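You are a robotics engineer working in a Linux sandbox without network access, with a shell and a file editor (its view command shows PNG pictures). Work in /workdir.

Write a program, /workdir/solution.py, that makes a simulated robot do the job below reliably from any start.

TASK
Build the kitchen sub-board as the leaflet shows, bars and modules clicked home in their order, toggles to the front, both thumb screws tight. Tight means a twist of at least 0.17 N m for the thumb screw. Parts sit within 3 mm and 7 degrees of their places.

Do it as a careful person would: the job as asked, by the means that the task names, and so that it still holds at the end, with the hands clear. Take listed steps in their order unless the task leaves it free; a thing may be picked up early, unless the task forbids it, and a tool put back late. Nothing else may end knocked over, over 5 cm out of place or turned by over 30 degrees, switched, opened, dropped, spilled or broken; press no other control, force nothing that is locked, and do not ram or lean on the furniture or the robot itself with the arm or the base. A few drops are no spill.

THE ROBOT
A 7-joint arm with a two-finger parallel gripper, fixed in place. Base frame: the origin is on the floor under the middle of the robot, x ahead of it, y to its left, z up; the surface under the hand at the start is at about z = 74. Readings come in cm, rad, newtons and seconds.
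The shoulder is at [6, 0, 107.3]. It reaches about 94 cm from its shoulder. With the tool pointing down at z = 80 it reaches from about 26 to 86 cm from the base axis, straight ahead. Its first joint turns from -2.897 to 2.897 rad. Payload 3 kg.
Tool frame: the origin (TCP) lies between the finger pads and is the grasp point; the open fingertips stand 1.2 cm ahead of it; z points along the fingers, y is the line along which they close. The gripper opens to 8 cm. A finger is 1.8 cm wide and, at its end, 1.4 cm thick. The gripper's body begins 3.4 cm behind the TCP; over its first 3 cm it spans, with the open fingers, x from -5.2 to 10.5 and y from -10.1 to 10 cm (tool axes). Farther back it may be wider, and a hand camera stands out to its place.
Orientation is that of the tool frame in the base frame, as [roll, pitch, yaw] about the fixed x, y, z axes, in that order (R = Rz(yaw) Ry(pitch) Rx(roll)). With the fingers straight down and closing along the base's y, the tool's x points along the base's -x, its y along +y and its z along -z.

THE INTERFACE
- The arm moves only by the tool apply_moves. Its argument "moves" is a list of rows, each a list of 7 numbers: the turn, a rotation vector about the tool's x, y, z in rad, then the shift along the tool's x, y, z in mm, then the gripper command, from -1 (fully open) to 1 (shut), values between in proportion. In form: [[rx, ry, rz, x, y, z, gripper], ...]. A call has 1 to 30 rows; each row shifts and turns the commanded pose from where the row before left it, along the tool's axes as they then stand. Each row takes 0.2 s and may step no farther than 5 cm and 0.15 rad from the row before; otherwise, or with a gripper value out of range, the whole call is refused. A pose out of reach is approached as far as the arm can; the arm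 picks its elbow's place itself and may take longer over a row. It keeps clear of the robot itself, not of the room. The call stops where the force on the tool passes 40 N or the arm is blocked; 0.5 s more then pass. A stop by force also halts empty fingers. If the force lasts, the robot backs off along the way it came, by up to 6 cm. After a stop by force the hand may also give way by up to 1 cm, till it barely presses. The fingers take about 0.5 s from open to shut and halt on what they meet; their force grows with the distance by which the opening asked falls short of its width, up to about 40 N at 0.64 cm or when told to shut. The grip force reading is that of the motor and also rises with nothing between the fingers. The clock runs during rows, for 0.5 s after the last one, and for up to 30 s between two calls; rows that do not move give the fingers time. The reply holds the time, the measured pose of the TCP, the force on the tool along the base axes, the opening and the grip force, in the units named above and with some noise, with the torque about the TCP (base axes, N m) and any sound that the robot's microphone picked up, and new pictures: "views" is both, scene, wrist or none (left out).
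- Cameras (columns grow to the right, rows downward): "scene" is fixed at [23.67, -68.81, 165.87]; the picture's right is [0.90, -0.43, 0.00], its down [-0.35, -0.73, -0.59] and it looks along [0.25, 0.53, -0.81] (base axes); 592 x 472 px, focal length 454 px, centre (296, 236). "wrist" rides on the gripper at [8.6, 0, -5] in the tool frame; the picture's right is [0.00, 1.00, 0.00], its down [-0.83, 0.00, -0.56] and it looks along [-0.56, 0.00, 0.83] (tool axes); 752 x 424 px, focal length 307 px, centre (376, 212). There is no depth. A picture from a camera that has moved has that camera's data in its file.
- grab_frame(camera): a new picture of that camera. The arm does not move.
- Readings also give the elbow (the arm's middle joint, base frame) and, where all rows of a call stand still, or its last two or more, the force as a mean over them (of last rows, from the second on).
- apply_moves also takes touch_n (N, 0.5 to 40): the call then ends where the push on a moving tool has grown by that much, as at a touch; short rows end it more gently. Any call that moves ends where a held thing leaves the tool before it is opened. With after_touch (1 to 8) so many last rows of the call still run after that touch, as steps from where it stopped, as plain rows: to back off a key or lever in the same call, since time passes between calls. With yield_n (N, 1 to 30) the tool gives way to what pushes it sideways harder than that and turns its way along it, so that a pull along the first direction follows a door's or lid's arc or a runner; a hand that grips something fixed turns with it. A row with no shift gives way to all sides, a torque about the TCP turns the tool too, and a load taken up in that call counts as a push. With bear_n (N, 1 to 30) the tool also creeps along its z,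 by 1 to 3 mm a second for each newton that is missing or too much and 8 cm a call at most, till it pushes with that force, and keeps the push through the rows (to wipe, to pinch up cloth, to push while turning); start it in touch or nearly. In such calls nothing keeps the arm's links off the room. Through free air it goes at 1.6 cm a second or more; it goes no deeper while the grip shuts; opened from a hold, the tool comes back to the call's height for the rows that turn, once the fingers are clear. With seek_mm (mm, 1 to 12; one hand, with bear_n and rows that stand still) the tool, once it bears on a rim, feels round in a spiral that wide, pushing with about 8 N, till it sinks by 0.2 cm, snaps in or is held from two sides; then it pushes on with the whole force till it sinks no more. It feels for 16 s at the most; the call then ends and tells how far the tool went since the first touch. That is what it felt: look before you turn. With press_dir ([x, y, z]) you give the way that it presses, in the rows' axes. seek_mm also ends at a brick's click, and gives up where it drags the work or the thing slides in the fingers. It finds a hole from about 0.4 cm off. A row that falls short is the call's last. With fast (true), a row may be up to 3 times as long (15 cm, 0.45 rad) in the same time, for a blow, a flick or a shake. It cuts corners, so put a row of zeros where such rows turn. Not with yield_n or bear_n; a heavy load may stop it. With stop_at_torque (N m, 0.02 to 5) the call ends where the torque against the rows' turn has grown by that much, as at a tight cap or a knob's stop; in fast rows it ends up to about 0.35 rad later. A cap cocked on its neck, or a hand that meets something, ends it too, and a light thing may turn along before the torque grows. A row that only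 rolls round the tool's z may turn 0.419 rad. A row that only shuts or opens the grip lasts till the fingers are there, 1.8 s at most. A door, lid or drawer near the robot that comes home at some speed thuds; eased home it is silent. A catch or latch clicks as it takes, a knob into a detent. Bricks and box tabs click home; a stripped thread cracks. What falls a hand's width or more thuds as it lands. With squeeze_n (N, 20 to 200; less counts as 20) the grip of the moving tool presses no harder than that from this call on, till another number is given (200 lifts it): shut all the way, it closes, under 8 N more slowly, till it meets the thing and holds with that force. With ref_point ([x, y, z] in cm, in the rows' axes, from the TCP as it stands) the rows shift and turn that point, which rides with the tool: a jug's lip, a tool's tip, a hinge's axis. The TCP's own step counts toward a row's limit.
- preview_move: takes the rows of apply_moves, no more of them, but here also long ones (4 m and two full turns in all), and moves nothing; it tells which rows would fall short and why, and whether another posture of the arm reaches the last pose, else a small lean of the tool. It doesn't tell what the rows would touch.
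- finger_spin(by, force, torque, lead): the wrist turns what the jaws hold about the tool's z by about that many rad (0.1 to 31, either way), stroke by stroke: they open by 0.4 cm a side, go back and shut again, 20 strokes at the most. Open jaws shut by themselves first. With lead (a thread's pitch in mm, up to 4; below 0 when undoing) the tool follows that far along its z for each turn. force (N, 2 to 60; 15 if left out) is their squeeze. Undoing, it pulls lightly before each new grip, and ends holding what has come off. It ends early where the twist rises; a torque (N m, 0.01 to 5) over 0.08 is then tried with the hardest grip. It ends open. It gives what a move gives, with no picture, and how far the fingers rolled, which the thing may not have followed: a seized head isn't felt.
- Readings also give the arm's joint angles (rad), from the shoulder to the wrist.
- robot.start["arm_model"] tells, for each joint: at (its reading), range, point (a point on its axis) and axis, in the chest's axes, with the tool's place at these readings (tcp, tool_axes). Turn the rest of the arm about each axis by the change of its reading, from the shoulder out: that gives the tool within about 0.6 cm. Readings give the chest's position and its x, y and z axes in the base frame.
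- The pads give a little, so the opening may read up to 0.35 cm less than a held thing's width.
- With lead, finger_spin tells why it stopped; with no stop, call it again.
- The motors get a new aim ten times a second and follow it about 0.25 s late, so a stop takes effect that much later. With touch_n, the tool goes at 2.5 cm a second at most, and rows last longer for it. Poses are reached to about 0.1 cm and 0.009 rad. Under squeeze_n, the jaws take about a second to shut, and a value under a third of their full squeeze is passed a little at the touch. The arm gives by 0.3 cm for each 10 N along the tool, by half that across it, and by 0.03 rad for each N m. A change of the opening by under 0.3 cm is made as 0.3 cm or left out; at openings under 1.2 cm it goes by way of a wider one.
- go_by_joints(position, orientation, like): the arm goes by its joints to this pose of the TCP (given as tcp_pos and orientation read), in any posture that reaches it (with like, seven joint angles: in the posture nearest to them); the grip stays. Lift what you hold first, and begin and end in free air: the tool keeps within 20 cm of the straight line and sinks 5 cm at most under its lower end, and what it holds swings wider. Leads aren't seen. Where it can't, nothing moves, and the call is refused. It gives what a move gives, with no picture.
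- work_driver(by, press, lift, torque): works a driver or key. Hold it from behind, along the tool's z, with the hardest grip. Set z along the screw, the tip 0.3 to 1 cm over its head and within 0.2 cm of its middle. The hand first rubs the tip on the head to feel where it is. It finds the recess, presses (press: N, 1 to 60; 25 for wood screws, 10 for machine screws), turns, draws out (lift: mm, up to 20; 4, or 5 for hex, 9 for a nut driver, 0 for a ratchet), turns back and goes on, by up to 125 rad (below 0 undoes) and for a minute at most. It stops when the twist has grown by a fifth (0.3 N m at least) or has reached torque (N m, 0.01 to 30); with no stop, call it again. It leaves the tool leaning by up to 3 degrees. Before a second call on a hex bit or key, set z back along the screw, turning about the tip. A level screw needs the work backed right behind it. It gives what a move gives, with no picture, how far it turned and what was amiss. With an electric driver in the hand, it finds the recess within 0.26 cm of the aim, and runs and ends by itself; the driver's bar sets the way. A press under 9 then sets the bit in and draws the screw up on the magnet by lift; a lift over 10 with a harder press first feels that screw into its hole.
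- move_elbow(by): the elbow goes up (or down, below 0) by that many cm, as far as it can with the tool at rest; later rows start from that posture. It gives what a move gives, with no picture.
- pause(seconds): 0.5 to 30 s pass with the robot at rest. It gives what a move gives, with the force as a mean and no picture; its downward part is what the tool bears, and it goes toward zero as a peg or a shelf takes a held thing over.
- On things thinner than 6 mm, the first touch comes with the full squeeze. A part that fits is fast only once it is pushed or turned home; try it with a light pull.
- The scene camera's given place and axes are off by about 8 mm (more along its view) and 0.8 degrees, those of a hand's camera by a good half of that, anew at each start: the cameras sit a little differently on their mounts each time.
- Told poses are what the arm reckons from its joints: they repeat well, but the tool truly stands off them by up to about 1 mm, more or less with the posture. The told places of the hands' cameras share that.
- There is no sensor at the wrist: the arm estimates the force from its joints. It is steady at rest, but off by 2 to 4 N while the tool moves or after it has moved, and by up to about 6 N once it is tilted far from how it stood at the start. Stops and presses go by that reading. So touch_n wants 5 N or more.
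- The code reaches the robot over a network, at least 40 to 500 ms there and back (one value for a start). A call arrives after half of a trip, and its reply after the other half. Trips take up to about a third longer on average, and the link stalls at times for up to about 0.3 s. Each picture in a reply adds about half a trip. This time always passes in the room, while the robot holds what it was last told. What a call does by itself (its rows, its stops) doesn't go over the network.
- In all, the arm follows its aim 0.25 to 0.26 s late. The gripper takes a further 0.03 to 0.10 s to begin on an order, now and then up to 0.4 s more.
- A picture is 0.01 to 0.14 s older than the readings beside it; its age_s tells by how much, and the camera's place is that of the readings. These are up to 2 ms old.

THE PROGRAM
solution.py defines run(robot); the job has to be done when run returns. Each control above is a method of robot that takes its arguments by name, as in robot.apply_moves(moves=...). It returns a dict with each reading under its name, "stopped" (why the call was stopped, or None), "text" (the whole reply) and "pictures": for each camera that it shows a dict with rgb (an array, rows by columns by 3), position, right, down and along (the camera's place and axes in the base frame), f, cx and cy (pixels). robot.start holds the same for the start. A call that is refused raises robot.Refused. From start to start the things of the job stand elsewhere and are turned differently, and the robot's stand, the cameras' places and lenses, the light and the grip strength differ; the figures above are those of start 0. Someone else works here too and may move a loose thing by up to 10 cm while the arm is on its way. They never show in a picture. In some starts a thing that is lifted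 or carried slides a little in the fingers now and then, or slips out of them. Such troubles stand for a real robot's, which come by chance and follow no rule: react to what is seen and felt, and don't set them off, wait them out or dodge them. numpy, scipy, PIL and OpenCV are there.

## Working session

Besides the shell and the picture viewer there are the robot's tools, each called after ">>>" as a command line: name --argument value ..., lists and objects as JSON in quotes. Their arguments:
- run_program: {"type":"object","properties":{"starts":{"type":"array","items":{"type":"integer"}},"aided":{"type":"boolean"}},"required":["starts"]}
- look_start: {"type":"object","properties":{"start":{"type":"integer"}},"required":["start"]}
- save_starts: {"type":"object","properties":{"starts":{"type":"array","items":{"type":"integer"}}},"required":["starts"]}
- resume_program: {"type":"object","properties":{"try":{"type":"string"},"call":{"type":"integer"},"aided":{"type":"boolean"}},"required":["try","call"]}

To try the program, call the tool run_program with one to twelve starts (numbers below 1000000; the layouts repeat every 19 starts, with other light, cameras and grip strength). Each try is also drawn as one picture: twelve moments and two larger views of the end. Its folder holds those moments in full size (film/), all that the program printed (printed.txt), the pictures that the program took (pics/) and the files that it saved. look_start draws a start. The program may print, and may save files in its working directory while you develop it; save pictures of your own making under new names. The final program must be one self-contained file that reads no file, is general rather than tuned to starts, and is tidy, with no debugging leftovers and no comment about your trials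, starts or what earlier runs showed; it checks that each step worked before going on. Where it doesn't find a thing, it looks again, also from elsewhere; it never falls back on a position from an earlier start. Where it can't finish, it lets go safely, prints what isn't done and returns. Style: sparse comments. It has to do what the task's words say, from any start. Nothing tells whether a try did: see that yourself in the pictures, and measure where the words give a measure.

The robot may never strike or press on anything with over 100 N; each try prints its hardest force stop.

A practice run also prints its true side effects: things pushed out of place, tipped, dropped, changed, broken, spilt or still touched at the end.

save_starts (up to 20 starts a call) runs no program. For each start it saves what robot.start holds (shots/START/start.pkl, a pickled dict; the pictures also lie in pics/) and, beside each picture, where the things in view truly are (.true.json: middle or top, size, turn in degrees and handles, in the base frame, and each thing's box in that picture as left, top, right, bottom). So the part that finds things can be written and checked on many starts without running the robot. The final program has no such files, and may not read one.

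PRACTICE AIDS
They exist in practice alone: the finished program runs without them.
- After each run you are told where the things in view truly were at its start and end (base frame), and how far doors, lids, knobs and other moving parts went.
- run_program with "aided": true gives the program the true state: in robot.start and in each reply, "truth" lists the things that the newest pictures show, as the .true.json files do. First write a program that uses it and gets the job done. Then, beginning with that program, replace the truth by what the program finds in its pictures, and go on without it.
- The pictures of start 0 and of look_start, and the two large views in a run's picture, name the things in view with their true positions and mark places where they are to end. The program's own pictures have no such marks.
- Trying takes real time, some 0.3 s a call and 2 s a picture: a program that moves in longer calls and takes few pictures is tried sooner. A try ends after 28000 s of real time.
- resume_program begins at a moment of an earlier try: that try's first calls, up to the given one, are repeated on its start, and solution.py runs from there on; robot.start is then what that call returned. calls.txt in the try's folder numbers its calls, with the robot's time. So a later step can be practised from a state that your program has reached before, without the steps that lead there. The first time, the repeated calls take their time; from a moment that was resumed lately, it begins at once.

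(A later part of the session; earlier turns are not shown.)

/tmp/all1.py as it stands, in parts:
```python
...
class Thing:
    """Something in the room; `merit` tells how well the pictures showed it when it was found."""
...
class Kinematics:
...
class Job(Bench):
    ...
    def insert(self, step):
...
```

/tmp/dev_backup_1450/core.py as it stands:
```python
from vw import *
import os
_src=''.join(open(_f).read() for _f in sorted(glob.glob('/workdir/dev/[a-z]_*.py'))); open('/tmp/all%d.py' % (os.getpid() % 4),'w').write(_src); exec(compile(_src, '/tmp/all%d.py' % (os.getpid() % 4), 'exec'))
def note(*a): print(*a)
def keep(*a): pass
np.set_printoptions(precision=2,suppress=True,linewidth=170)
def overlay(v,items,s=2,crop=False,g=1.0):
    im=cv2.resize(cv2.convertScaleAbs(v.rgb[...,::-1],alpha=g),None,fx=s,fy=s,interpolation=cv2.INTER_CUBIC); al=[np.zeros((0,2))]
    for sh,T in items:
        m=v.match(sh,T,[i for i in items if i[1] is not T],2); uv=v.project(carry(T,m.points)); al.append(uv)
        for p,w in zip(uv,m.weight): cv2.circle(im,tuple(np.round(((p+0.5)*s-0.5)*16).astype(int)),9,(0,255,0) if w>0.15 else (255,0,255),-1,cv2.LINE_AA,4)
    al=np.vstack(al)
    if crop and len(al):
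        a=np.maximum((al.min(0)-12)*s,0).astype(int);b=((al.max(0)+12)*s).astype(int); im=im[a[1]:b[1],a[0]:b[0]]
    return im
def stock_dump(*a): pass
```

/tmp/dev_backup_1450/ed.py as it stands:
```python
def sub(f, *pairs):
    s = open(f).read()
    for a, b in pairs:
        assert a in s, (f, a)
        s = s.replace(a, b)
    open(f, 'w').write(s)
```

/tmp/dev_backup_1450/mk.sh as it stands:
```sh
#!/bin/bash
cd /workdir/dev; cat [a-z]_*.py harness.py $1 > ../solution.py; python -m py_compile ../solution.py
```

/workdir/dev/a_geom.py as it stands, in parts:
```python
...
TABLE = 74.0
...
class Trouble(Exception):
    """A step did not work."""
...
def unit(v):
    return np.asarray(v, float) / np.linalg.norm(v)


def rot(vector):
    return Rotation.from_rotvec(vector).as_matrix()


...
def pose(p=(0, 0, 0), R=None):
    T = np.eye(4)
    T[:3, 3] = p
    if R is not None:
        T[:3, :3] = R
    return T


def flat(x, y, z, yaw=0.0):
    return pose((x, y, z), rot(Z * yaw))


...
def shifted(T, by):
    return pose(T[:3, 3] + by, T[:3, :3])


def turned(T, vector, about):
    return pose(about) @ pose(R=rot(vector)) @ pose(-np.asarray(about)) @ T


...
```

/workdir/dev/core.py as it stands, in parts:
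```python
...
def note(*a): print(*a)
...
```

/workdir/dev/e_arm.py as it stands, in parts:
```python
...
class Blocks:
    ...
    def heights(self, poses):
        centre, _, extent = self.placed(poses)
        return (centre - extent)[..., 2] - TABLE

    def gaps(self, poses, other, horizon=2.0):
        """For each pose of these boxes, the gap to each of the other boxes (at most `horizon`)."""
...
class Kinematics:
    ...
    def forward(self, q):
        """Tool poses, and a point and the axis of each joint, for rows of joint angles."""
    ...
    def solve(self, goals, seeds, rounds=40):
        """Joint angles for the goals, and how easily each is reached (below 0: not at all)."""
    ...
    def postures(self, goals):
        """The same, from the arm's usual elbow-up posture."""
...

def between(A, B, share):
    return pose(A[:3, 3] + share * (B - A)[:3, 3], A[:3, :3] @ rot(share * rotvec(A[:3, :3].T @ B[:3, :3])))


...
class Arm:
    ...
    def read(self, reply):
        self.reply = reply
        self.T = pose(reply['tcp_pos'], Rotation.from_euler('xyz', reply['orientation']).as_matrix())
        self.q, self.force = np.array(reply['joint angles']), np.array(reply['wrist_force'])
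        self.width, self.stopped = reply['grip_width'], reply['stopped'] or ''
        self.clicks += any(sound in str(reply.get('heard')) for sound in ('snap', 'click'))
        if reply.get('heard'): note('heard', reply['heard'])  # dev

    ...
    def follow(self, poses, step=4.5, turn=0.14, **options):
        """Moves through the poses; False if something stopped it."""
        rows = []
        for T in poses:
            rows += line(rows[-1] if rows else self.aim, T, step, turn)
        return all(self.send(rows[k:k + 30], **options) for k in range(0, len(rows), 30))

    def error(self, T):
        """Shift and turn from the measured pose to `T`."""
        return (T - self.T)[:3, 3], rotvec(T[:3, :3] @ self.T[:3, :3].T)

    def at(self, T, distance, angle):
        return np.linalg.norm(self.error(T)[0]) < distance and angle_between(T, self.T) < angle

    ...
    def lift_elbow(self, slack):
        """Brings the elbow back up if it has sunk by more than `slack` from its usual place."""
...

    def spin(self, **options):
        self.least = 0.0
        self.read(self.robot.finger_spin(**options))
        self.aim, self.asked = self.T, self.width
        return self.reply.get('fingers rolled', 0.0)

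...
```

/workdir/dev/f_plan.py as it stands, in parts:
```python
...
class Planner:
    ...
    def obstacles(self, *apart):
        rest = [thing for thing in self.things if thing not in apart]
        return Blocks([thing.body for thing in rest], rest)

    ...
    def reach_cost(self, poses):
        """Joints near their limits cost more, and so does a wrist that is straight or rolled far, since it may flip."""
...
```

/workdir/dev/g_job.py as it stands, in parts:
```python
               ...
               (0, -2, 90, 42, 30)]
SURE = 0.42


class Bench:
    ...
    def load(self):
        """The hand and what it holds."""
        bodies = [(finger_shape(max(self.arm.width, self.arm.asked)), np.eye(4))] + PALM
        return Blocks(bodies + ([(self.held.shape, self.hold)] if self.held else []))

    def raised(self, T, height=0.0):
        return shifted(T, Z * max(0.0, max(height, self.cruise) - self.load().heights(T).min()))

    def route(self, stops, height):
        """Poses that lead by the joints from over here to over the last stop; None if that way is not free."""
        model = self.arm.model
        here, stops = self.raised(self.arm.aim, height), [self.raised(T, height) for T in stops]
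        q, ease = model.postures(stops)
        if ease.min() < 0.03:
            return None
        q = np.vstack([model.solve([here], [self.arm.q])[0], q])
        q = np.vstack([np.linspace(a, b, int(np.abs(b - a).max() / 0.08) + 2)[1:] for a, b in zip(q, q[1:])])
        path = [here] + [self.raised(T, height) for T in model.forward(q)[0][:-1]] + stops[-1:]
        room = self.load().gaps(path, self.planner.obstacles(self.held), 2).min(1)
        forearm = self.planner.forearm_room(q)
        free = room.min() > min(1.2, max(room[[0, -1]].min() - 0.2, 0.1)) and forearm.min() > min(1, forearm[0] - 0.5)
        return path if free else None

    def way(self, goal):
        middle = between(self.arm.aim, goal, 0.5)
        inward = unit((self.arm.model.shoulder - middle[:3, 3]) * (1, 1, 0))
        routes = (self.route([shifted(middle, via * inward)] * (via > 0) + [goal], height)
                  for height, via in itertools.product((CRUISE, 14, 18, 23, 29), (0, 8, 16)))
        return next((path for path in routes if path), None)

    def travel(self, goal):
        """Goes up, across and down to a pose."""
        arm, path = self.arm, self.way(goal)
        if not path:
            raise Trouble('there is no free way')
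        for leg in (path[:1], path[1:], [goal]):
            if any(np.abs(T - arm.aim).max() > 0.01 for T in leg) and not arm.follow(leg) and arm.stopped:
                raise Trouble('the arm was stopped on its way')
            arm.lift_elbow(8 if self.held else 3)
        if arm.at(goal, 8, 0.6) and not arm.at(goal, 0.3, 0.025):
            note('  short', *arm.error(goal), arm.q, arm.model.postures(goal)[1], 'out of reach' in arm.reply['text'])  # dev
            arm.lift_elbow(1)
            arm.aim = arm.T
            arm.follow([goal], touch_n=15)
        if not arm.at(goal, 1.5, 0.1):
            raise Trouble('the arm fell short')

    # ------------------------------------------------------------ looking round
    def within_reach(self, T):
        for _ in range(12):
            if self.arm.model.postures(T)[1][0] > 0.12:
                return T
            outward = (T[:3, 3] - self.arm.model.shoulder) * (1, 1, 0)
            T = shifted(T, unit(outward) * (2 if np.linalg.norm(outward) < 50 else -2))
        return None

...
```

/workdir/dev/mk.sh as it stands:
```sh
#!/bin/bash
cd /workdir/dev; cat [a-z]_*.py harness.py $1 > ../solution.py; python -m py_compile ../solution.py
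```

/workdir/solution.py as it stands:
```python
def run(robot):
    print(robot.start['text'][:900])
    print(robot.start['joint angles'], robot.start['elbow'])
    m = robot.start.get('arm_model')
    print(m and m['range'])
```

>>> resume_program --try "034_start78" --call 262

```text
start 78: the program ran to its end; ended at 612 s after 0 calls; force stops 0; side effects: board rcd is still touched; picture: runs/036_start78/film.png
truly, at the start (base frame, cm): cable grommet middle [70.4, 12.6, 75.2], turned -171.0 degrees; cable grommet middle [75.1, 0.0, 75.2], turned 165.0 degrees; cable grommet middle [33.8, 33.5, 75.2], turned 17.0 degrees; cable grommet middle [63.3, 48.0, 75.2], turned -13.0 degrees; board cover middle [82.4, 28.1, 75.9], turned 45.0 degrees; ten amp breaker middle [41.1, 59.9, 77.7], turned -44.0 degrees; twenty amp breaker middle [36.4, 62.4, 77.7], turned -46.0 degrees; sixteen amp breaker middle [34.2, 66.2, 77.7], turned -56.0 degrees; thirty-two amp breaker middle [32.7, 72.8, 77.7], turned -26.0 degrees; blank module middle [26.5, 77.1, 77.3], turned -45.0 degrees; sixteen amp breaker middle [20.2, 76.3, 77.7], turned -37.0 degrees; twenty amp breaker middle [32.9, 52.2, 77.7], turned -37.0 degrees; main switch module middle [21.0, 57.0, 77.7], turned -45.0 degrees; safety switch module middle [18.1, 64.8, 77.7], turned -64.0 degrees; surge arrester carrier middle [8.7, 74.9, 74.9], turned 99.0 degrees; surge cartridge middle [25.9, 45.3, 74.9], turned -165.0 degrees
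truly, at the end (base frame, cm): cable grommet middle [50.3, 51.1, 76.9], turned -45.0 degrees; cable grommet middle [58.1, 43.3, 76.9], turned -46.0 degrees; cable grommet middle [38.8, 39.5, 76.9], turned 135.0 degrees; cable grommet middle [46.6, 31.7, 76.9], turned 136.0 degrees; board cover middle [82.4, 28.1, 75.9], turned 45.0 degrees; ten amp breaker middle [41.1, 59.9, 77.7], turned -44.0 degrees; twenty amp breaker middle [36.4, 62.4, 77.7], turned -46.0 degrees; sixteen amp breaker middle [34.2, 66.2, 77.7], turned -56.0 degrees; thirty-two amp breaker middle [32.7, 72.8, 77.7], turned -26.0 degrees; blank module middle [26.5, 77.1, 77.3], turned -45.0 degrees; sixteen amp breaker middle [20.2, 76.3, 77.7], turned -37.0 degrees; twenty amp breaker middle [32.9, 52.2, 77.7], turned -37.0 degrees; main switch module middle [42.1, 47.7, 79.6], turned -45.0 degrees; safety switch module middle [22.4, 58.0, 86.6], turned -61.0 degrees; surge arrester carrier middle [8.7, 74.9, 74.9], turned 99.0 degrees; surge cartridge middle [25.9, 45.3, 74.9], turned -165.0 degrees
time_s: 611.6
tcp_pos: [21.28, 55.27, 87.38]
orientation: [3.138, -0.522, 1.218]
wrist_force: [2.2, 1.5, -0.8]
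moment: [-0.19, 0.08, 0.17]
grip_width: 4.48
finger_force: 25.7
joint angles: [1.796, 0.527, -0.716, 2.091, -1.82, -0.33, -1.19]
elbow: [6.5, 21.9, 131.49]
joints allow a turn about the tool's z of: [3.316, -3.316]
chest position: [-0.0, 0.01, 107.3]
chest axes: [[1.0, 0.0001, 0.0], [-0.0001, 1.0, -0.0001], [0.0, 0.0001, 1.0]]
[1.796, 0.527, -0.716, 2.091, -1.82, -0.33, -1.19] [6.5, 21.9, 131.49]
[[-2.86234, 2.86234], [-1.72788, 1.72788], [-2.86234, 2.86234], [0.10472, 3.03687], [-2.86234, 2.86234], [-0.57596, 3.12414], [-3.64774, 2.07694]]
```

>>> resume_program --try "034_start78" --call 254

```text
start 78: the program ran to its end; ended at 597 s after 0 calls; force stops 0; side effects: none; picture: runs/037_start78/film.png
truly, at the start (base frame, cm): cable grommet middle [70.4, 12.6, 75.2], turned -171.0 degrees; cable grommet middle [75.1, 0.0, 75.2], turned 165.0 degrees; cable grommet middle [33.8, 33.5, 75.2], turned 17.0 degrees; cable grommet middle [63.3, 48.0, 75.2], turned -13.0 degrees; board cover middle [82.4, 28.1, 75.9], turned 45.0 degrees; ten amp breaker middle [41.1, 59.9, 77.7], turned -44.0 degrees; twenty amp breaker middle [36.4, 62.4, 77.7], turned -46.0 degrees; sixteen amp breaker middle [34.2, 66.2, 77.7], turned -56.0 degrees; thirty-two amp breaker middle [32.7, 72.8, 77.7], turned -26.0 degrees; blank module middle [26.5, 77.1, 77.3], turned -45.0 degrees; sixteen amp breaker middle [20.2, 76.3, 77.7], turned -37.0 degrees; twenty amp breaker middle [32.9, 52.2, 77.7], turned -37.0 degrees; main switch module middle [21.0, 57.0, 77.7], turned -45.0 degrees; safety switch module middle [18.1, 64.8, 77.7], turned -64.0 degrees; surge arrester carrier middle [8.7, 74.9, 74.9], turned 99.0 degrees; surge cartridge middle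 [25.9, 45.3, 74.9], turned -165.0 degrees
truly, at the end (base frame, cm): cable grommet middle [50.3, 51.1, 76.9], turned -45.0 degrees; cable grommet middle [58.1, 43.3, 76.9], turned -46.0 degrees; cable grommet middle [38.8, 39.5, 76.9], turned 135.0 degrees; cable grommet middle [46.6, 31.7, 76.9], turned 136.0 degrees; board cover middle [82.4, 28.1, 75.9], turned 45.0 degrees; ten amp breaker middle [41.1, 59.9, 77.7], turned -44.0 degrees; twenty amp breaker middle [36.4, 62.4, 77.7], turned -46.0 degrees; sixteen amp breaker middle [34.2, 66.2, 77.7], turned -56.0 degrees; thirty-two amp breaker middle [32.7, 72.8, 77.7], turned -26.0 degrees; blank module middle [26.5, 77.1, 77.3], turned -45.0 degrees; sixteen amp breaker middle [20.2, 76.3, 77.7], turned -37.0 degrees; twenty amp breaker middle [32.9, 52.2, 77.7], turned -37.0 degrees; main switch module middle [42.1, 47.7, 79.6], turned -45.0 degrees; safety switch module middle [22.4, 58.0, 75.8], turned 9.0 degrees; surge arrester carrier middle [8.7, 74.9, 74.9], turned 99.0 degrees; surge cartridge middle [25.9, 45.3, 74.9], turned -165.0 degrees
time_s: 597.1
tcp_pos: [21.39, 55.28, 86.34]
orientation: [-3.138, -0.52, 1.213]
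wrist_force: [2.2, 1.8, 0.2]
mean force: [2.11, 1.82, 0.26]
moment: [0.08, 0.06, 0.04]
grip_width: 8.0
finger_force: 0.1
joint angles: [1.361, 0.412, -0.243, 2.236, -1.415, -0.126, -1.745]
elbow: [12.13, 19.2, 133.0]
joints allow a turn about the tool's z of: [6.283, -3.316]
chest position: [-0.0, 0.0, 107.3]
chest axes: [[1.0, 0.0, 0.0], [0.0, 1.0, 0.0], [0.0, 0.0, 1.0]]
[1.361, 0.412, -0.243, 2.236, -1.415, -0.126, -1.745] [12.13, 19.2, 133.0]
[[-2.86234, 2.86234], [-1.72788, 1.72788], [-2.86234, 2.86234], [0.10472, 3.03687], [-2.86234, 2.86234], [-0.57596, 3.12414], [-3.64774, 2.07694]]
```

```bash
cd /workdir/dev; cp -r /workdir/dev /tmp/dev_backup_1830 2>/dev/null; python - <<'E'
from ed import sub
sub('g_job.py', ('''    def travel(self, goal):
        """Goes up, across and down to a pose."""
        arm, path = self.arm, self.way(goal)
''','''    def cross(self, goal):
        """Goes up, across and down to a pose; False if the arm falls short."""
        arm, path = self.arm, self.way(goal)
'''), ('''            arm.lift_elbow(8 if self.held else 3)
        if arm.at(goal, 8, 0.6) and not arm.at(goal, 0.3, 0.025):
''','''            arm.lift_elbow(8 if self.held else 3)
            if not arm.at(leg[-1], 8, 0.6):
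                note('  far short', *arm.error(leg[-1]), arm.q)  # dev
                return False
        if not arm.at(goal, 0.3, 0.025):
'''), ('''        if not arm.at(goal, 1.5, 0.1):
            raise Trouble('the arm fell short')
''','''        return arm.at(goal, 1.5, 0.1)

    def unwind(self):
        """Swings the arm up from the shoulder and, high above everything, brings it back into its usual posture."""
        arm, model = self.arm, self.arm.model
        q = np.clip(arm.q, model.limits[:, 0] + 0.1, model.limits[:, 1] - 0.1)
        path = model.forward(q - np.outer(0.06 * np.arange(16), np.eye(7)[1]))[0]
        path = list(path[:np.argmax(self.load().heights(path).min(1) > HIGH_UP + 2) + 1])
        if self.load().gaps(path, self.planner.obstacles(self.held)).min() > 0.5:
            arm.follow(path)
        note('  swung', arm.T[:3, 3], arm.q, self.load().heights(arm.T).min())  # dev
        if self.load().heights(arm.T).min() > HIGH_UP:
            lean = np.cross(arm.T[:3, 2], -Z)
            for share in (0.7, 0.35, 0):
                T = self.within_reach(self.raised(turned(arm.T, share * lean, arm.T[:3, 3]), HIGH_UP))
                if T is not None and arm.by_joints(T):
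                    break
        note('  unwound', arm.T[:3, 3], arm.q)  # dev

    def travel(self, goal):
        for attempt in range(3):
            if attempt == 2 or (attempt == 1 and abs(self.arm.q[4]) > 2.2):
                self.unwind()
            if self.cross(goal):
                return
        raise Trouble('the arm fell short')
'''), ('SURE = 0.42\n', 'SURE, HIGH_UP = 0.42, 36\n'))
sub('e_arm.py', ('''    def spin(self, **options):
''','''    def by_joints(self, T):
        """Goes to a pose in the usual posture, by whatever way that takes; False if the robot declines."""
        try:
            self.read(self.robot.go_by_joints(position=T[:3, 3].tolist(), like=self.model.postures(T)[0][0].tolist(),
                                              orientation=Rotation.from_matrix(T[:3, :3]).as_euler('xyz').tolist()))
        except self.robot.Refused:
            note('  refused', traceback.format_exc()[-300:])  # dev
            return False
        self.aim = self.T
        return True

    def spin(self, **options):
'''))
E
grep -n "def turned" -A6 a_geom.py
cat > x8.py <<'E'
def main(robot):
    job = Job(robot); arm = job.arm
    job.case = Thing(CASE, flat(48.5, 41.4, TABLE, np.radians(-45))); job.case.fitted = True
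    job.things.append(job.case)
    arm.asked = 4.0
    print(arm.q, arm.T[:3, 3])
    job.unwind()
    print(arm.reply['text'])
    print('aim check'); T = shifted(arm.T, -2 * Z); arm.follow([T]); print(arm.error(T), arm.q)
    goal = job.raised(pose((62, 17, 80), rot(unit((0.92, 0.38, 0)) * 1.04) @ rot(Z * -1.2) @ DOWN), 16)
    print(arm.model.postures(goal))
    job.travel(goal)
    print(arm.error(goal), arm.q)
    print(open('log.txt').read())
E
./mk.sh x8.py; grep -n "def flat" -A4 a_geom.py
```

```text
72:def turned(T, vector, about):
73-    return pose(about) @ pose(R=rot(vector)) @ pose(-np.asarray(about)) @ T
74-
75-
76-def angle_between(A, B):
77-    return np.arccos(np.clip((np.trace(A[:3, :3].T @ B[:3, :3]) - 1) / 2, -1, 1))
78-
45:def flat(x, y, z, yaw=0.0):
46-    return pose((x, y, z), rot(Z * yaw))
47-
48-
49-def inv(T):
```

>>> resume_program --try "034_start78" --call 263

```text
start 78: the program ran to its end; ended at 629 s after 7 calls; force stops 0; side effects: board rcd is still touched; picture: runs/038_start78/film.png
truly, at the start (base frame, cm): cable grommet middle [70.4, 12.6, 75.2], turned -171.0 degrees; cable grommet middle [75.1, 0.0, 75.2], turned 165.0 degrees; cable grommet middle [33.8, 33.5, 75.2], turned 17.0 degrees; cable grommet middle [63.3, 48.0, 75.2], turned -13.0 degrees; board cover middle [82.4, 28.1, 75.9], turned 45.0 degrees; ten amp breaker middle [41.1, 59.9, 77.7], turned -44.0 degrees; twenty amp breaker middle [36.4, 62.4, 77.7], turned -46.0 degrees; sixteen amp breaker middle [34.2, 66.2, 77.7], turned -56.0 degrees; thirty-two amp breaker middle [32.7, 72.8, 77.7], turned -26.0 degrees; blank module middle [26.5, 77.1, 77.3], turned -45.0 degrees; sixteen amp breaker middle [20.2, 76.3,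 77.7], turned -37.0 degrees; twenty amp breaker middle [32.9, 52.2, 77.7], turned -37.0 degrees; main switch module middle [21.0, 57.0, 77.7], turned -45.0 degrees; safety switch module middle [18.1, 64.8, 77.7], turned -64.0 degrees; surge arrester carrier middle [8.7, 74.9, 74.9], turned 99.0 degrees; surge cartridge middle [25.9, 45.3, 74.9], turned -165.0 degrees
truly, at the end (base frame, cm): cable grommet middle [50.3, 51.1, 76.9], turned -45.0 degrees; cable grommet middle [58.1, 43.3, 76.9], turned -46.0 degrees; cable grommet middle [38.8, 39.5, 76.9], turned 135.0 degrees; cable grommet middle [46.6, 31.7, 76.9], turned 136.0 degrees; board cover middle [82.4, 28.1, 75.9], turned 45.0 degrees; ten amp breaker middle [41.1, 59.9, 77.7], turned -44.0 degrees; twenty amp breaker middle [36.4, 62.4, 77.7], turned -46.0 degrees; sixteen amp breaker middle [34.2, 66.2, 77.7], turned -56.0 degrees; thirty-two amp breaker middle [32.7, 72.8, 77.7], turned -26.0 degrees; blank module middle [26.5, 77.1, 77.3], turned -45.0 degrees; sixteen amp breaker middle [20.2, 76.3, 77.7], turned -37.0 degrees; twenty amp breaker middle [32.9, 52.2, 77.7], turned -37.0 degrees; main switch module middle [42.1, 47.7, 79.6], turned -45.0 degrees; safety switch module middle [61.7, 17.8, 93.1], turned 112.0 degrees; surge arrester carrier middle [8.7, 74.9, 74.9], turned 99.0 degrees; surge cartridge middle [25.9, 45.3, 74.9], turned -165.0 degrees
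[ 1.46  0.78 -0.65  1.55 -2.84 -0.57  0.28] [43.53 48.41 88.34]
time_s: 616.4
tcp_pos: [44.31, 53.55, 115.78]
orientation: [-2.592, -0.742, 0.162]
wrist_force: [2.7, 1.7, 0.2]
moment: [-0.11, 0.2, -0.06]
grip_width: 4.48
finger_force: 24.8
joint angles: [1.623, 0.34, -0.894, 1.573, -2.543, -0.499, 0.099]
elbow: [11.59, 15.7, 135.4]
joints allow a turn about the tool's z of: [2.269, -4.014]
chest position: [-0.0, 0.02, 107.3]
chest axes: [[1.0, 0.0, 0.0], [0.0, 1.0, -0.0002], [0.0, 0.0002, 1.0]]
aim check
(array([ 0.17, -0.03,  0.02]), array([-0.,  0., -0.])) [ 1.61  0.33 -0.86  1.63 -2.52 -0.44  0.06]
(array([[-0.01,  0.48,  0.04,  1.83,  0.93,  1.45, -2.35]]), array([1.21]))
(array([-0.07, -0.04, -0.23]), array([ 0.  ,  0.01, -0.  ])) [-0.02  0.48  0.05  1.83  0.92  1.45 -2.34]
1   swung [ 44.31  53.55 115.78] [ 1.62  0.34 -0.89  1.57 -2.54 -0.5   0.1 ] 38.47
1   refused solution.py", line 2453, in call
    r = f(**k); self.n += 1
           ~~~~~~~~~~~~^^
Refused: it found no way there; nothing moved

1   refused solution.py", line 2453, in call
    r = f(**k); self.n += 1
           ~~~~~~~~~~~~^^
Refused: it found no way there; nothing moved

1   refused solution.py", line 2453, in call
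    r = f(**k); self.n += 1
           ~~~~~~~~~~~~^^
Refused: it found no way there; nothing moved

1   unwound [ 44.31  53.55 115.78] [ 1.62  0.34 -0.89  1.57 -2.54 -0.5   0.1 ]

4 real 10s cpu 0s 84 MB
```

```bash
cd /workdir/dev; cat core.py; cat > /tmp/u1.py <<'E'
import sys; sys.path.insert(0,'/workdir/dev')
from core import *
import pickle, glob
st = pickle.load(open(glob.glob('/workdir/shots/*/start.pkl')[0],'rb'))
m = Kinematics(st)
np.set_printoptions(precision=2, suppress=True)
q0=np.array([1.623, 0.34, -0.894, 1.573, -2.543, -0.499, 0.099])
T0=m.forward(q0[None])[0][0]; print(T0)
lean=np.cross(T0[:3,2],-Z)
for share in (1,0.7,0.35,0):
    T=turned(T0,share*lean,T0[:3,3]); q,e=m.postures(T); print(share,q,e)
    P=m.forward(np.linspace(q0,q[0],11))[0][:,:3,3]; print(np.linalg.norm(P-P[0],axis=1), P[:,2]-P[0,2])
E
python /tmp/u1.py
```

```text
from vw import *
import os
_src=''.join(open(os.environ['FPLAN'] if 'FPLAN' in os.environ and _f.endswith('f_plan.py') else _f).read() for _f in sorted(glob.glob('/workdir/dev/[a-z]_*.py'))); open('/tmp/all%d.py' % (os.getpid() % 4),'w').write(_src); exec(compile(_src, '/tmp/all%d.py' % (os.getpid() % 4), 'exec'))
def note(*a): print(*a)
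def keep(*a): pass
np.set_printoptions(precision=2,suppress=True,linewidth=170)
def overlay(v,items,s=2,crop=False,g=1.0):
    im=cv2.resize(cv2.convertScaleAbs(v.rgb[...,::-1],alpha=g),None,fx=s,fy=s,interpolation=cv2.INTER_CUBIC); al=[np.zeros((0,2))]
    for sh,T in items:
        m=v.match(sh,T,[i for i in items if i[1] is not T],2); uv=v.project(carry(T,m.points)); al.append(uv)
        for p,w in zip(uv,m.weight): cv2.circle(im,tuple(np.round(((p+0.5)*s-0.5)*16).astype(int)),9,(0,255,0) if w>0.15 else (255,0,255),-1,cv2.LINE_AA,4)
    al=np.vstack(al)
    if crop and len(al):
        a=np.maximum((al.min(0)-12)*s,0).astype(int);b=((al.max(0)+12)*s).astype(int); im=im[a[1]:b[1],a[0]:b[0]]
    return im
def stock_dump(*a): pass
[[  0.73   0.49   0.48  44.27]
 [  0.12  -0.78   0.61  53.54]
 [  0.68  -0.38  -0.63 115.77]
 [  0.     0.     0.     1.  ]]
1 [[ 0.95  0.24 -0.    1.56 -0.01  1.23 -2.57]] [1.06]
[ 0.    5.72 10.46 14.03 16.29 17.13 16.49 14.36 10.81  5.96  0.  ] [ 0.    2.95  6.5   9.72 11.8  12.26 11.02  8.41  5.12  2.02 -0.  ]
0.7 [[ 0.95  0.11 -0.    1.82 -0.02  0.87 -2.56]] [1.09]
[ 0.    4.56  8.3  11.12 12.91 13.61 13.16 11.52  8.72  4.84  0.  ] [ 0.    2.05  4.78  7.41  9.3  10.02  9.41  7.64  5.1   2.34 -0.  ]
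0.35 [[ 0.95  0.02 -0.    2.05 -0.07  0.45 -2.52]] [0.99]
[ 0.    3.59  6.41  8.47  9.73 10.17  9.76  8.5   6.4   3.54  0.  ] [ 0.    0.98  2.75  4.72  6.37  7.31  7.33  6.41  4.7   2.45 -0.  ]
0 [[ 0.92  0.02 -0.01  2.2  -0.3   0.04 -2.31]] [0.61]
[0.   2.84 4.98 6.45 7.31 7.55 7.2  6.26 4.73 2.63 0.  ] [ 0.   -0.27  0.32  1.37  2.54  3.5   4.02  3.95  3.23  1.89  0.  ]
```

```bash
cd /workdir/dev; cat > x8.py <<'E'
def main(robot):
    job = Job(robot); arm = job.arm
    job.case = Thing(CASE, flat(48.5, 41.4, TABLE, np.radians(-45))); job.case.fitted = True
    job.things.append(job.case)
    arm.asked = 4.0
    real = arm.by_joints; arm.by_joints = lambda T: True
    job.unwind(); arm.by_joints = real
    def go(name, T, like):
        k = dict(position=T[:3, 3].tolist(), orientation=Rotation.from_matrix(T[:3, :3]).as_euler('xyz').tolist())
        if like is not None: k['like'] = [float(v) for v in like]
        try:
            arm.read(robot.go_by_joints(**k)); arm.aim = arm.T; print(name, 'ok', arm.T[:3, 3], arm.q, arm.reply['time_s'], arm.reply['text'][-200:]); return True
        except robot.Refused as e: print(name, 'refused', e, k)
    T = shifted(arm.T, 3 * Z); go('small, like own', T, arm.q)
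    T = turned(arm.T, 0.7 * np.cross(arm.T[:3, 2], -Z), arm.T[:3, 3]); q = arm.model.postures(T)[0][0]; print(q)
    go('level like', T, q) or go('level any', T, None)
    T = pose((45, 30, 112), rot(Z * 3.14) @ DOWN); q = arm.model.postures(T)[0][0]; print(q)
    go('far like', T, q) or go('far any', T, None)
E
./mk.sh x8.py
```

```text
(no output)
```

>>> resume_program --try "034_start78" --call 263

```text
start 78: the program ran to its end; ended at 618 s after 6 calls; force stops 0; side effects: board rcd is still touched; picture: runs/039_start78/film.png
truly, at the start (base frame, cm): cable grommet middle [70.4, 12.6, 75.2], turned -171.0 degrees; cable grommet middle [75.1, 0.0, 75.2], turned 165.0 degrees; cable grommet middle [33.8, 33.5, 75.2], turned 17.0 degrees; cable grommet middle [63.3, 48.0, 75.2], turned -13.0 degrees; board cover middle [82.4, 28.1, 75.9], turned 45.0 degrees; ten amp breaker middle [41.1, 59.9, 77.7], turned -44.0 degrees; twenty amp breaker middle [36.4, 62.4, 77.7], turned -46.0 degrees; sixteen amp breaker middle [34.2, 66.2, 77.7], turned -56.0 degrees; thirty-two amp breaker middle [32.7, 72.8, 77.7], turned -26.0 degrees; blank module middle [26.5, 77.1, 77.3], turned -45.0 degrees; sixteen amp breaker middle [20.2, 76.3, 77.7], turned -37.0 degrees; twenty amp breaker middle [32.9, 52.2, 77.7], turned -37.0 degrees; main switch module middle [21.0, 57.0, 77.7], turned -45.0 degrees; safety switch module middle [18.1, 64.8, 77.7], turned -64.0 degrees; surge arrester carrier middle [8.7, 74.9, 74.9], turned 99.0 degrees; surge cartridge middle [25.9, 45.3, 74.9], turned -165.0 degrees
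truly, at the end (base frame, cm): cable grommet middle [50.3, 51.1, 76.9], turned -45.0 degrees; cable grommet middle [58.1, 43.3, 76.9], turned -46.0 degrees; cable grommet middle [38.8, 39.5, 76.9], turned 135.0 degrees; cable grommet middle [46.6, 31.7, 76.9], turned 136.0 degrees; board cover middle [82.4, 28.1, 75.9], turned 45.0 degrees; ten amp breaker middle [41.1, 59.9, 77.7], turned -44.0 degrees; twenty amp breaker middle [36.4, 62.4, 77.7], turned -46.0 degrees; sixteen amp breaker middle [34.2, 66.2, 77.7], turned -56.0 degrees; thirty-two amp breaker middle [32.7, 72.8, 77.7], turned -26.0 degrees; blank module middle [26.5, 77.1, 77.3], turned -45.0 degrees; sixteen amp breaker middle [20.2, 76.3, 77.7], turned -37.0 degrees; twenty amp breaker middle [32.9, 52.2, 77.7], turned -37.0 degrees; main switch module middle [42.1, 47.7, 79.6], turned -45.0 degrees; safety switch module middle [47.0, 55.1, 118.9], turned 83.0 degrees; surge arrester carrier middle [8.7, 74.9, 74.9], turned 99.0 degrees; surge cartridge middle [25.9, 45.3, 74.9], turned -165.0 degrees
small, like own ok [ 44.31  53.53 118.69] [ 1.59  0.34 -0.85  1.48 -2.64 -0.57  0.2 ] 617.4  25.5
joint angles: [1.588, 0.339, -0.855, 1.478, -2.639, -0.571, 0.201]
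elbow: [11.89, 15.71, 135.3]
chest position: [-0.0, 0.0, 107.3]
chest axes: [[1.0, 0.0, 0.0], [0.0, 1.0, 0.0], [0.0, 0.0, 1.0]]
[ 0.95  0.1  -0.    1.75 -0.02  0.94 -2.56]
level like refused it found no way there; nothing moved {'position': [44.31, 53.53, 118.69], 'orientation': [-2.964629509814226, -0.29966675299883616, 0.3556917605830805], 'like': [0.9546246530884619, 0.0992007027520643, -0.0010407108924055748, 1.7534017526885404, -0.02221709110970912, 0.9430472905114833, -2.5606007296429905]}
level any refused it found no way there; nothing moved {'position': [44.31, 53.53, 118.69], 'orientation': [-2.964629509814226, -0.29966675299883616, 0.3556917605830805]}
[ 0.66 -0.2  -0.    2.17 -0.    1.17  0.66]
far like refused it found no way there; nothing moved {'position': [45.0, 30.0, 112.0], 'orientation': [3.141592653589793, 0.0, 3.1399999999999997], 'like': [0.6558206965331652, -0.2003871554603876, -2.5989674982213734e-06, 2.167479569309473, -5.009951507810075e-05, 1.1746438731693447, 0.6573476897869484]}
far any refused it found no way there; nothing moved {'position': [45.0, 30.0, 112.0], 'orientation': [3.141592653589793, 0.0, 3.1399999999999997]}
2 real 3s cpu 0s 84 MB
```

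```bash
cd /workdir/dev; python - <<'E'
from ed import sub
import re
s=open('g_job.py').read()
a=s.index('    def unwind(self):'); b=s.index('    def travel(self, goal):')
s=s[:a]+'''    def unwind(self):
        """Swings the arm up from the shoulder, and there rolls a flipped wrist back by way of a wide bend."""
        arm, model = self.arm, self.arm.model
        here = np.clip(arm.q, model.limits[:, 0] + 0.1, model.limits[:, 1] - 0.1)
        for swing in (0.35, 0.5, 0.7):
            up = here - swing * np.eye(7)[1]
            q = joint_path([here, up, [*up[:5], 0.9, up[6]], [*up[:4], 0, 0.9, up[6]]])
            path = model.forward(q)[0]
            room = self.load().gaps(path, self.planner.obstacles(self.held), 6).min(1)
            if room[:5].min() > 0.5 and room[5:].min() > 5 and self.load().heights(path[5:]).min() > CRUISE:
                arm.follow(list(path))
                break
        note('  unwound', swing, arm.T[:3, 3], arm.q)  # dev

'''+s[b:]
open('g_job.py','w').write(s)
sub('g_job.py', ('SURE, HIGH_UP = 0.42, 36\n', 'SURE = 0.42\n'),
('''        q = np.vstack([model.solve([here], [self.arm.q])[0], q])
        q = np.vstack([np.linspace(a, b, int(np.abs(b - a).max() / 0.08) + 2)[1:] for a, b in zip(q, q[1:])])
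''','''        q = joint_path(np.vstack([model.solve([here], [self.arm.q])[0], q]))
'''))
s=open('e_arm.py').read()
a=s.index('    def by_joints(self, T):'); b=s.index('    def spin(self')
s=s[:a]+s[b:]
s=s.replace('''def between(A, B, share):''','''def joint_path(stops):
    stops = np.array(stops)
    return np.vstack([np.linspace(a, b, int(np.abs(b - a).max() / 0.08) + 2)[1:] for a, b in zip(stops, stops[1:])])


def between(A, B, share):''')
open('e_arm.py','w').write(s)
E
cat > x8.py <<'E'
def main(robot):
    job = Job(robot); arm = job.arm
    job.case = Thing(CASE, flat(48.5, 41.4, TABLE, np.radians(-45))); job.case.fitted = True
    job.things.append(job.case)
    arm.asked = 4.0
    print(arm.q, arm.T[:3, 3])
    job.unwind()
    print(arm.reply['text'])
    # provoke the flip again and again
    rng = np.random.default_rng(0)
    for k in range(8):
        az = rng.uniform(0.9, 1.3); r = rng.uniform(52, 62)
        out = rot(Z * az)
        pick = pose((r * np.cos(az) + 6, r * np.sin(az), 90), rot(-out[:, 1] * rng.uniform(0.45, 0.7)) @ rot(Z * (az + rng.normal(0, 0.3))) @ DOWN)
        goal = job.raised(pose((rng.uniform(50, 65), rng.uniform(0, 20), 80), rot(rot(Z * rng.uniform(-3, 3))[:, 0] * rng.uniform(0.3, 1.0)) @ rot(Z * rng.uniform(-3, 3)) @ DOWN), 16)
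        if not np.isfinite(job.planner.reach_cost(goal[None])[0]): continue
        try:
            job.travel(job.raised(pick, 18)); arm.follow([shifted(arm.aim, -6 * Z)]); arm.follow([shifted(arm.aim, 6 * Z)]); note('pick', arm.q)
            job.travel(goal); note('goal', arm.q, arm.model.postures(goal)[0][0])
        except Trouble as e: note('TROUBLE', e, arm.q)
    print(open('log.txt').read())
E
./mk.sh x8.py
```

```text
(no output)
```

>>> resume_program --try "034_start78" --call 263

```text
start 78: the program ran to its end; ended at 742 s after 36 calls; force stops 0; side effects: board rcd is still touched; picture: runs/040_start78/film.png
truly, at the start (base frame, cm): cable grommet middle [70.4, 12.6, 75.2], turned -171.0 degrees; cable grommet middle [75.1, 0.0, 75.2], turned 165.0 degrees; cable grommet middle [33.8, 33.5, 75.2], turned 17.0 degrees; cable grommet middle [63.3, 48.0, 75.2], turned -13.0 degrees; board cover middle [82.4, 28.1, 75.9], turned 45.0 degrees; ten amp breaker middle [41.1, 59.9, 77.7], turned -44.0 degrees; twenty amp breaker middle [36.4, 62.4, 77.7], turned -46.0 degrees; sixteen amp breaker middle [34.2, 66.2, 77.7], turned -56.0 degrees; thirty-two amp breaker middle [32.7, 72.8, 77.7], turned -26.0 degrees; blank module middle [26.5, 77.1, 77.3], turned -45.0 degrees; sixteen amp breaker middle [20.2, 76.3, 77.7], turned -37.0 degrees; twenty amp breaker middle [32.9, 52.2, 77.7], turned -37.0 degrees; main switch module middle [21.0, 57.0, 77.7], turned -45.0 degrees; safety switch module middle [18.1, 64.8, 77.7], turned -64.0 degrees; surge arrester carrier middle [8.7, 74.9, 74.9], turned 99.0 degrees; surge cartridge middle [25.9, 45.3, 74.9], turned -165.0 degrees
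truly, at the end (base frame, cm): cable grommet middle [38.8, 39.5, 76.9], turned 135.0 degrees; cable grommet middle [46.6, 31.7, 76.9], turned 136.0 degrees; board cover middle [82.4, 28.1, 75.9], turned 45.0 degrees; sixteen amp breaker middle [20.2, 76.3, 77.7], turned -37.0 degrees; twenty amp breaker middle [32.9, 52.2, 77.7], turned -37.0 degrees; safety switch module middle [64.4, 6.3, 89.7], turned -36.0 degrees; surge arrester carrier middle [8.7, 74.9, 74.9], turned 99.0 degrees; surge cartridge middle [25.9, 45.3, 74.9], turned -165.0 degrees; earth bar middle [56.3, 41.8, 76.8], turned 135.0 degrees; thumb screw middle [12.6, 52.4, 76.1], turned -138.0 degrees; thumb screw middle [16.4, 48.2, 76.1], turned -138.0 degrees
[ 1.46  0.78 -0.65  1.55 -2.84 -0.57  0.28] [43.53 48.41 88.34]
time_s: 627.1
tcp_pos: [52.63, 55.61, 113.18]
orientation: [-2.965, 0.401, -2.492]
wrist_force: [3.0, 2.5, 0.2]
moment: [0.09, 0.32, -0.22]
grip_width: 4.48
finger_force: 25.0
joint angles: [0.911, 0.347, 0.019, 1.553, -0.356, 0.93, 0.483]
elbow: [17.2, 14.7, 134.22]
joints allow a turn about the tool's z of: [1.745, -4.189]
chest position: [0.01, 0.0, 107.3]
chest axes: [[1.0, 0.0, -0.0001], [0.0, 1.0, 0.0], [0.0001, 0.0, 1.0]]
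2   unwound 0.35 [ 52.63  55.61 113.18] [ 0.91  0.35  0.02  1.55 -0.36  0.93  0.48]
4   short [0.34 0.13 0.15] [ 0.01  0.   -0.  ] [ 0.64  0.27  0.58  2.3  -0.56  0.19 -2.02] [0.71] False
7 pick [ 0.61  0.27  0.6   2.3  -0.58  0.19 -2.01]
8 goal [ 0.36 -0.09  0.04  2.64 -1.8   0.59 -1.37] [ 0.44 -0.08 -0.03  2.64 -1.79  0.61 -1.38]
11 pick [ 0.51  0.15  0.45  2.45 -0.4   0.1  -3.24]
13 goal [ 0.36  0.4  -0.29  1.92  0.6   1.27 -0.09] [ 0.07  0.38  0.02  1.93  0.49  1.22 -0.01]
17 pick [ 1.23  0.23 -0.08  2.38 -0.82 -0.12 -2.12]
18 goal [ 0.28  0.43 -0.31  1.85  0.25  1.55 -2.15] [-0.01  0.42  0.01  1.84  0.14  1.54 -2.06]
21 pick [ 1.25  0.28 -0.25  2.38 -0.49 -0.22 -3.14]
22 goal [ 0.32  0.33 -0.36  2.04  0.59  1.19 -2.87] [-0.03  0.31  0.02  2.05  0.48  1.14 -2.79]
25 pick [ 1.07  0.09 -0.07  2.61 -0.16 -0.13 -3.21]
27 goal [ 0.47 -0.01 -0.48  2.56  0.86  0.49 -1.45] [-0.04 -0.    0.03  2.56  0.86  0.49 -1.45]
31 pick [ 1.31  0.14 -0.24  2.57 -0.31 -0.19 -3.34]
35   elbow [ 1.63  1.24 -1.36  2.25  1.11  0.5   0.25] [ 1.44  0.67 -1.24  2.34 -0.21  0.22  1.16] [12.3, 30.91, 115.79] [16.61, 20.61, 130.31] 136.09
36   elbow [ 1.44  0.67 -1.24  2.34 -0.21  0.22  1.16] [ 0.6   0.26 -0.41  2.24 -1.18  0.56  1.81] [16.61, 20.61, 130.31] [20.51, 6.02, 136.02] 136.08
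36 goal [ 0.6   0.26 -0.41  2.24 -1.18  0.56  1.81] [ 0.27  0.24 -0.06  2.23 -1.26  0.63  1.84]

36 real 62s cpu 1s 84 MB
```

```bash
cd /workdir; sed -E 's/ +/ /g; s/\[ /[/g; s/ \]/]/g' runs/033_start71/log.txt | awk '$1>=1000' | cut -c1-260 | head -70
```

```text
1012 anyhow neutral bar [0.71 0.55 0.38 0.25] [1, 5, 11]
1012 add neutral bar 0.71 [52.27 2.16 76.28] [0. 1. -0.02]
1012 slide 0.25 [6.3 1.56 0.] [6.4 0. 0.]
1012 == drag neutral bar [52.27 2.16 76.28] [52.17 2.07 78.19] [-0.01 -6.8 0.]
1014 relook 0.59/0.60 [-0.2 -0.17 0.] 0.05
1018 dragged [-0.03 -2.75 0.07] [0.3 0.7 -0.3] stopped in row 10: the force on the tool passed its limit at 40 N (the readings are from after the stop); the commanded pose is now the measured one
1031 anyhow neutral bar [0.77 0.48 0.43 0.34] [1, 5]
1031 add neutral bar 0.77 [52.55 1.39 76.31] [0. -1. 0.03]
1031 slide 1.30 [-2.94 1.7 -0.] [-2.94 1.7 -0.]
1031 == drag neutral bar [52.55 1.39 76.31] [52.45 1.3 78.21] [1.9 3.29 0.]
1033 relook 0.75/0.60 [-0.1 0.42 -0.] 0.36
1037 dragged [0.4 0.43 0.03] [0.3 0.2 -0.6] stopped in row 5: the force on the tool passed its limit at 40 N (the readings are from after the stop); the commanded pose is now the measured one
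1049 anyhow neutral bar [0.77 0.58 0.58 0.58] [1, 4]
1049 add neutral bar 0.77 [52.66 1.55 76.3] [-0. -1. 0.01]
1049 slide 1.30 [1.7 2.94 0.] [1.7 2.94 0.]
1049 == drag neutral bar [52.66 1.55 76.3] [52.87 1.45 78.2] [3.29 -1.9 0.]
1051 relook 0.82/0.60 [0.01 -0.21 -0.] 0.06
1055 dragged [0.48 -0.27 0.05] [1.1 2.4 -0.5] stopped in row 5: the force on the tool passed its limit at 40 N (the readings are from after the stop); the commanded pose is now the measured one
1067 anyhow neutral bar [0.76 0.3 0.28 0.21] [0]
1067 add neutral bar 0.76 [52.9 1.48 76.29] [-0. -1. 0.01]
1067 slide 7 [-2.94 -1.7 -0.] [-2.94 -1.7 -0.]
1067 == drag neutral bar [52.9 1.48 76.29] [53.41 0.78 78.18] [-1.9 3.29 0.]
1069 relook 0.81/0.60 [0.04 0.09 -0.] 0.11
1073 dragged [-1.31 2.29 0.08] [2.3 -0.3 0.2] stopped in row 16: the force on the tool passed its limit at 40 N (the readings are from after the stop); the commanded pose is now the measured one
1085 anyhow neutral bar [0.81 0.34 0.34 0.29] [1]
1085 add neutral bar 0.81 [52.73 2.35 76.29] [-0. -1. 0.01]
1085 TROUBLE the neutral bar cannot be taken [52.49 3.15 96.37] t=2774
1097 anyhow neutral bar [0.78 0.29 0.25 0.21] [0, 3]
1097 add neutral bar 0.78 [52.76 2.37 76.31] [-0. -1. 0.02]
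1097 TROUBLE the neutral bar cannot be taken [54.11 0.63 96.37] t=2835
1109 anyhow neutral bar [0.75 0.38 0.27 0.27] [0, 3, 7]
1109 add neutral bar 0.75 [52.75 2.36 76.3] [0. 1. 0.02]
1109 TROUBLE the neutral bar cannot be taken [54.15 0.58 96.44] t=2894
1121 anyhow neutral bar [0.74 0.51 0.26 0.24] [1, 4, 10]
1121 add neutral bar 0.74 [52.75 2.37 76.32] [0. 1. 0.03]
1121 slide 1.30 [-2.94 1.7 -0.] [-2.94 1.7 -0.]
1121 == drag neutral bar [52.75 2.37 76.32] [52.65 2.28 78.23] [1.9 3.29 0.]
1123 relook 0.74/0.60 [0.21 0.03 -0.] 0.17
1128 dragged [0.69 1.08 -0.] [1. -0.1 0.8] stopped in row 9: the force on the tool passed its limit at 40 N (the readings are from after the stop); the commanded pose is now the measured one
1140 anyhow neutral bar [0.77 0.59 0.59 0.59] [0, 6]
1140 add neutral bar 0.77 [53.07 2.91 76.32] [-0. -1. 0.01]
1140 slide 1.30 [-1.56 -0.9 -0.] [-1.56 -0.9 -0.]
1140 == drag neutral bar [53.07 2.91 76.32] [52.97 3.12 78.22] [-1.1 1.91 0.]
1142 relook 0.77/0.60 [-0.36 0.32 -0.] 0.00
1146 dragged [-0.95 2. 0.02] [0.4 -3.6 7.9] 
1159 anyhow neutral bar [0.78 0.47 0.34 0.29] [0, 9]
1159 add neutral bar 0.78 [52.96 3.67 76.26] [-0. -1. 0.]
1159 slide 1.30 [1.56 -0.9 0.] [1.56 -0.9 0.]
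1159 == drag neutral bar [52.96 3.67 76.26] [52.86 3.58 78.15] [-1.1 -1.9 0.]
1161 relook 0.60/0.60 [-0.43 -0.19 0.] 0.11
1166 dragged [-0.32 -0.74 0.09] [1.1 -0.3 0.7] stopped in row 9: the force on the tool passed its limit at 40 N (the readings are from after the stop); the commanded pose is now the measured one
1179 anyhow neutral bar [0.8 0.4 0.29 0.24] [0]
1179 add neutral bar 0.80 [52.98 3.41 76.31] [-0. -1. 0.02]
1179 slide 0.25 [2.62 -0.93 0.] [-0.5 0.87 -0.]
1179 == drag neutral bar [52.98 3.41 76.31] [52.88 3.31 78.21] [1.21 0.7 0.]
1181 relook 0.80/0.60 [-0.04 0.04 0.] 0.06
1185 dragged [0.49 0.24 0.01] [0.3 0.9 -0.6] stopped in row 10: the force on the tool passed its limit at 40 N (the readings are from after the stop); the commanded pose is now the measured one
1197 anyhow neutral bar [0.76 0.32 0.31 0.28] [0]
1197 add neutral bar 0.76 [53.27 3.47 76.25] [0. -1. 0.]
1197 slide 1.30 [2.94 1.7 0.] [2.94 1.7 0.]
1197 == drag neutral bar [53.27 3.47 76.25] [53.18 3.68 78.14] [1.9 -3.29 0.]
1200 relook 0.79/0.60 [0.29 -0.64 -0.] 0.08
1205 dragged [0.22 -0.09 0.1] [1.2 0.5 -1.3] stopped in row 3: the force on the tool passed its limit at 40 N (the readings are from after the stop); the commanded pose is now the measured one
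1217 anyhow neutral bar [0.69 0.33 0.29 0.2] [1, 6]
1217 add neutral bar 0.69 [53.38 3.4 76.28] [-0.01 -1. -0.01]
1217 TROUBLE the neutral bar cannot be taken [56.42 -1.66 96.42] t=3342
1229 anyhow neutral bar [0.76 0.32 0.27 0.26] [0, 6]
1229 add neutral bar 0.76 [53.37 3.4 76.28] [0. 1. -0.]
1229 TROUBLE the neutral bar cannot be taken [54.77 1.7 96.35] t=3402
1241 anyhow neutral bar [0.74 0.32 0.32 0.27] [0, 6]
```

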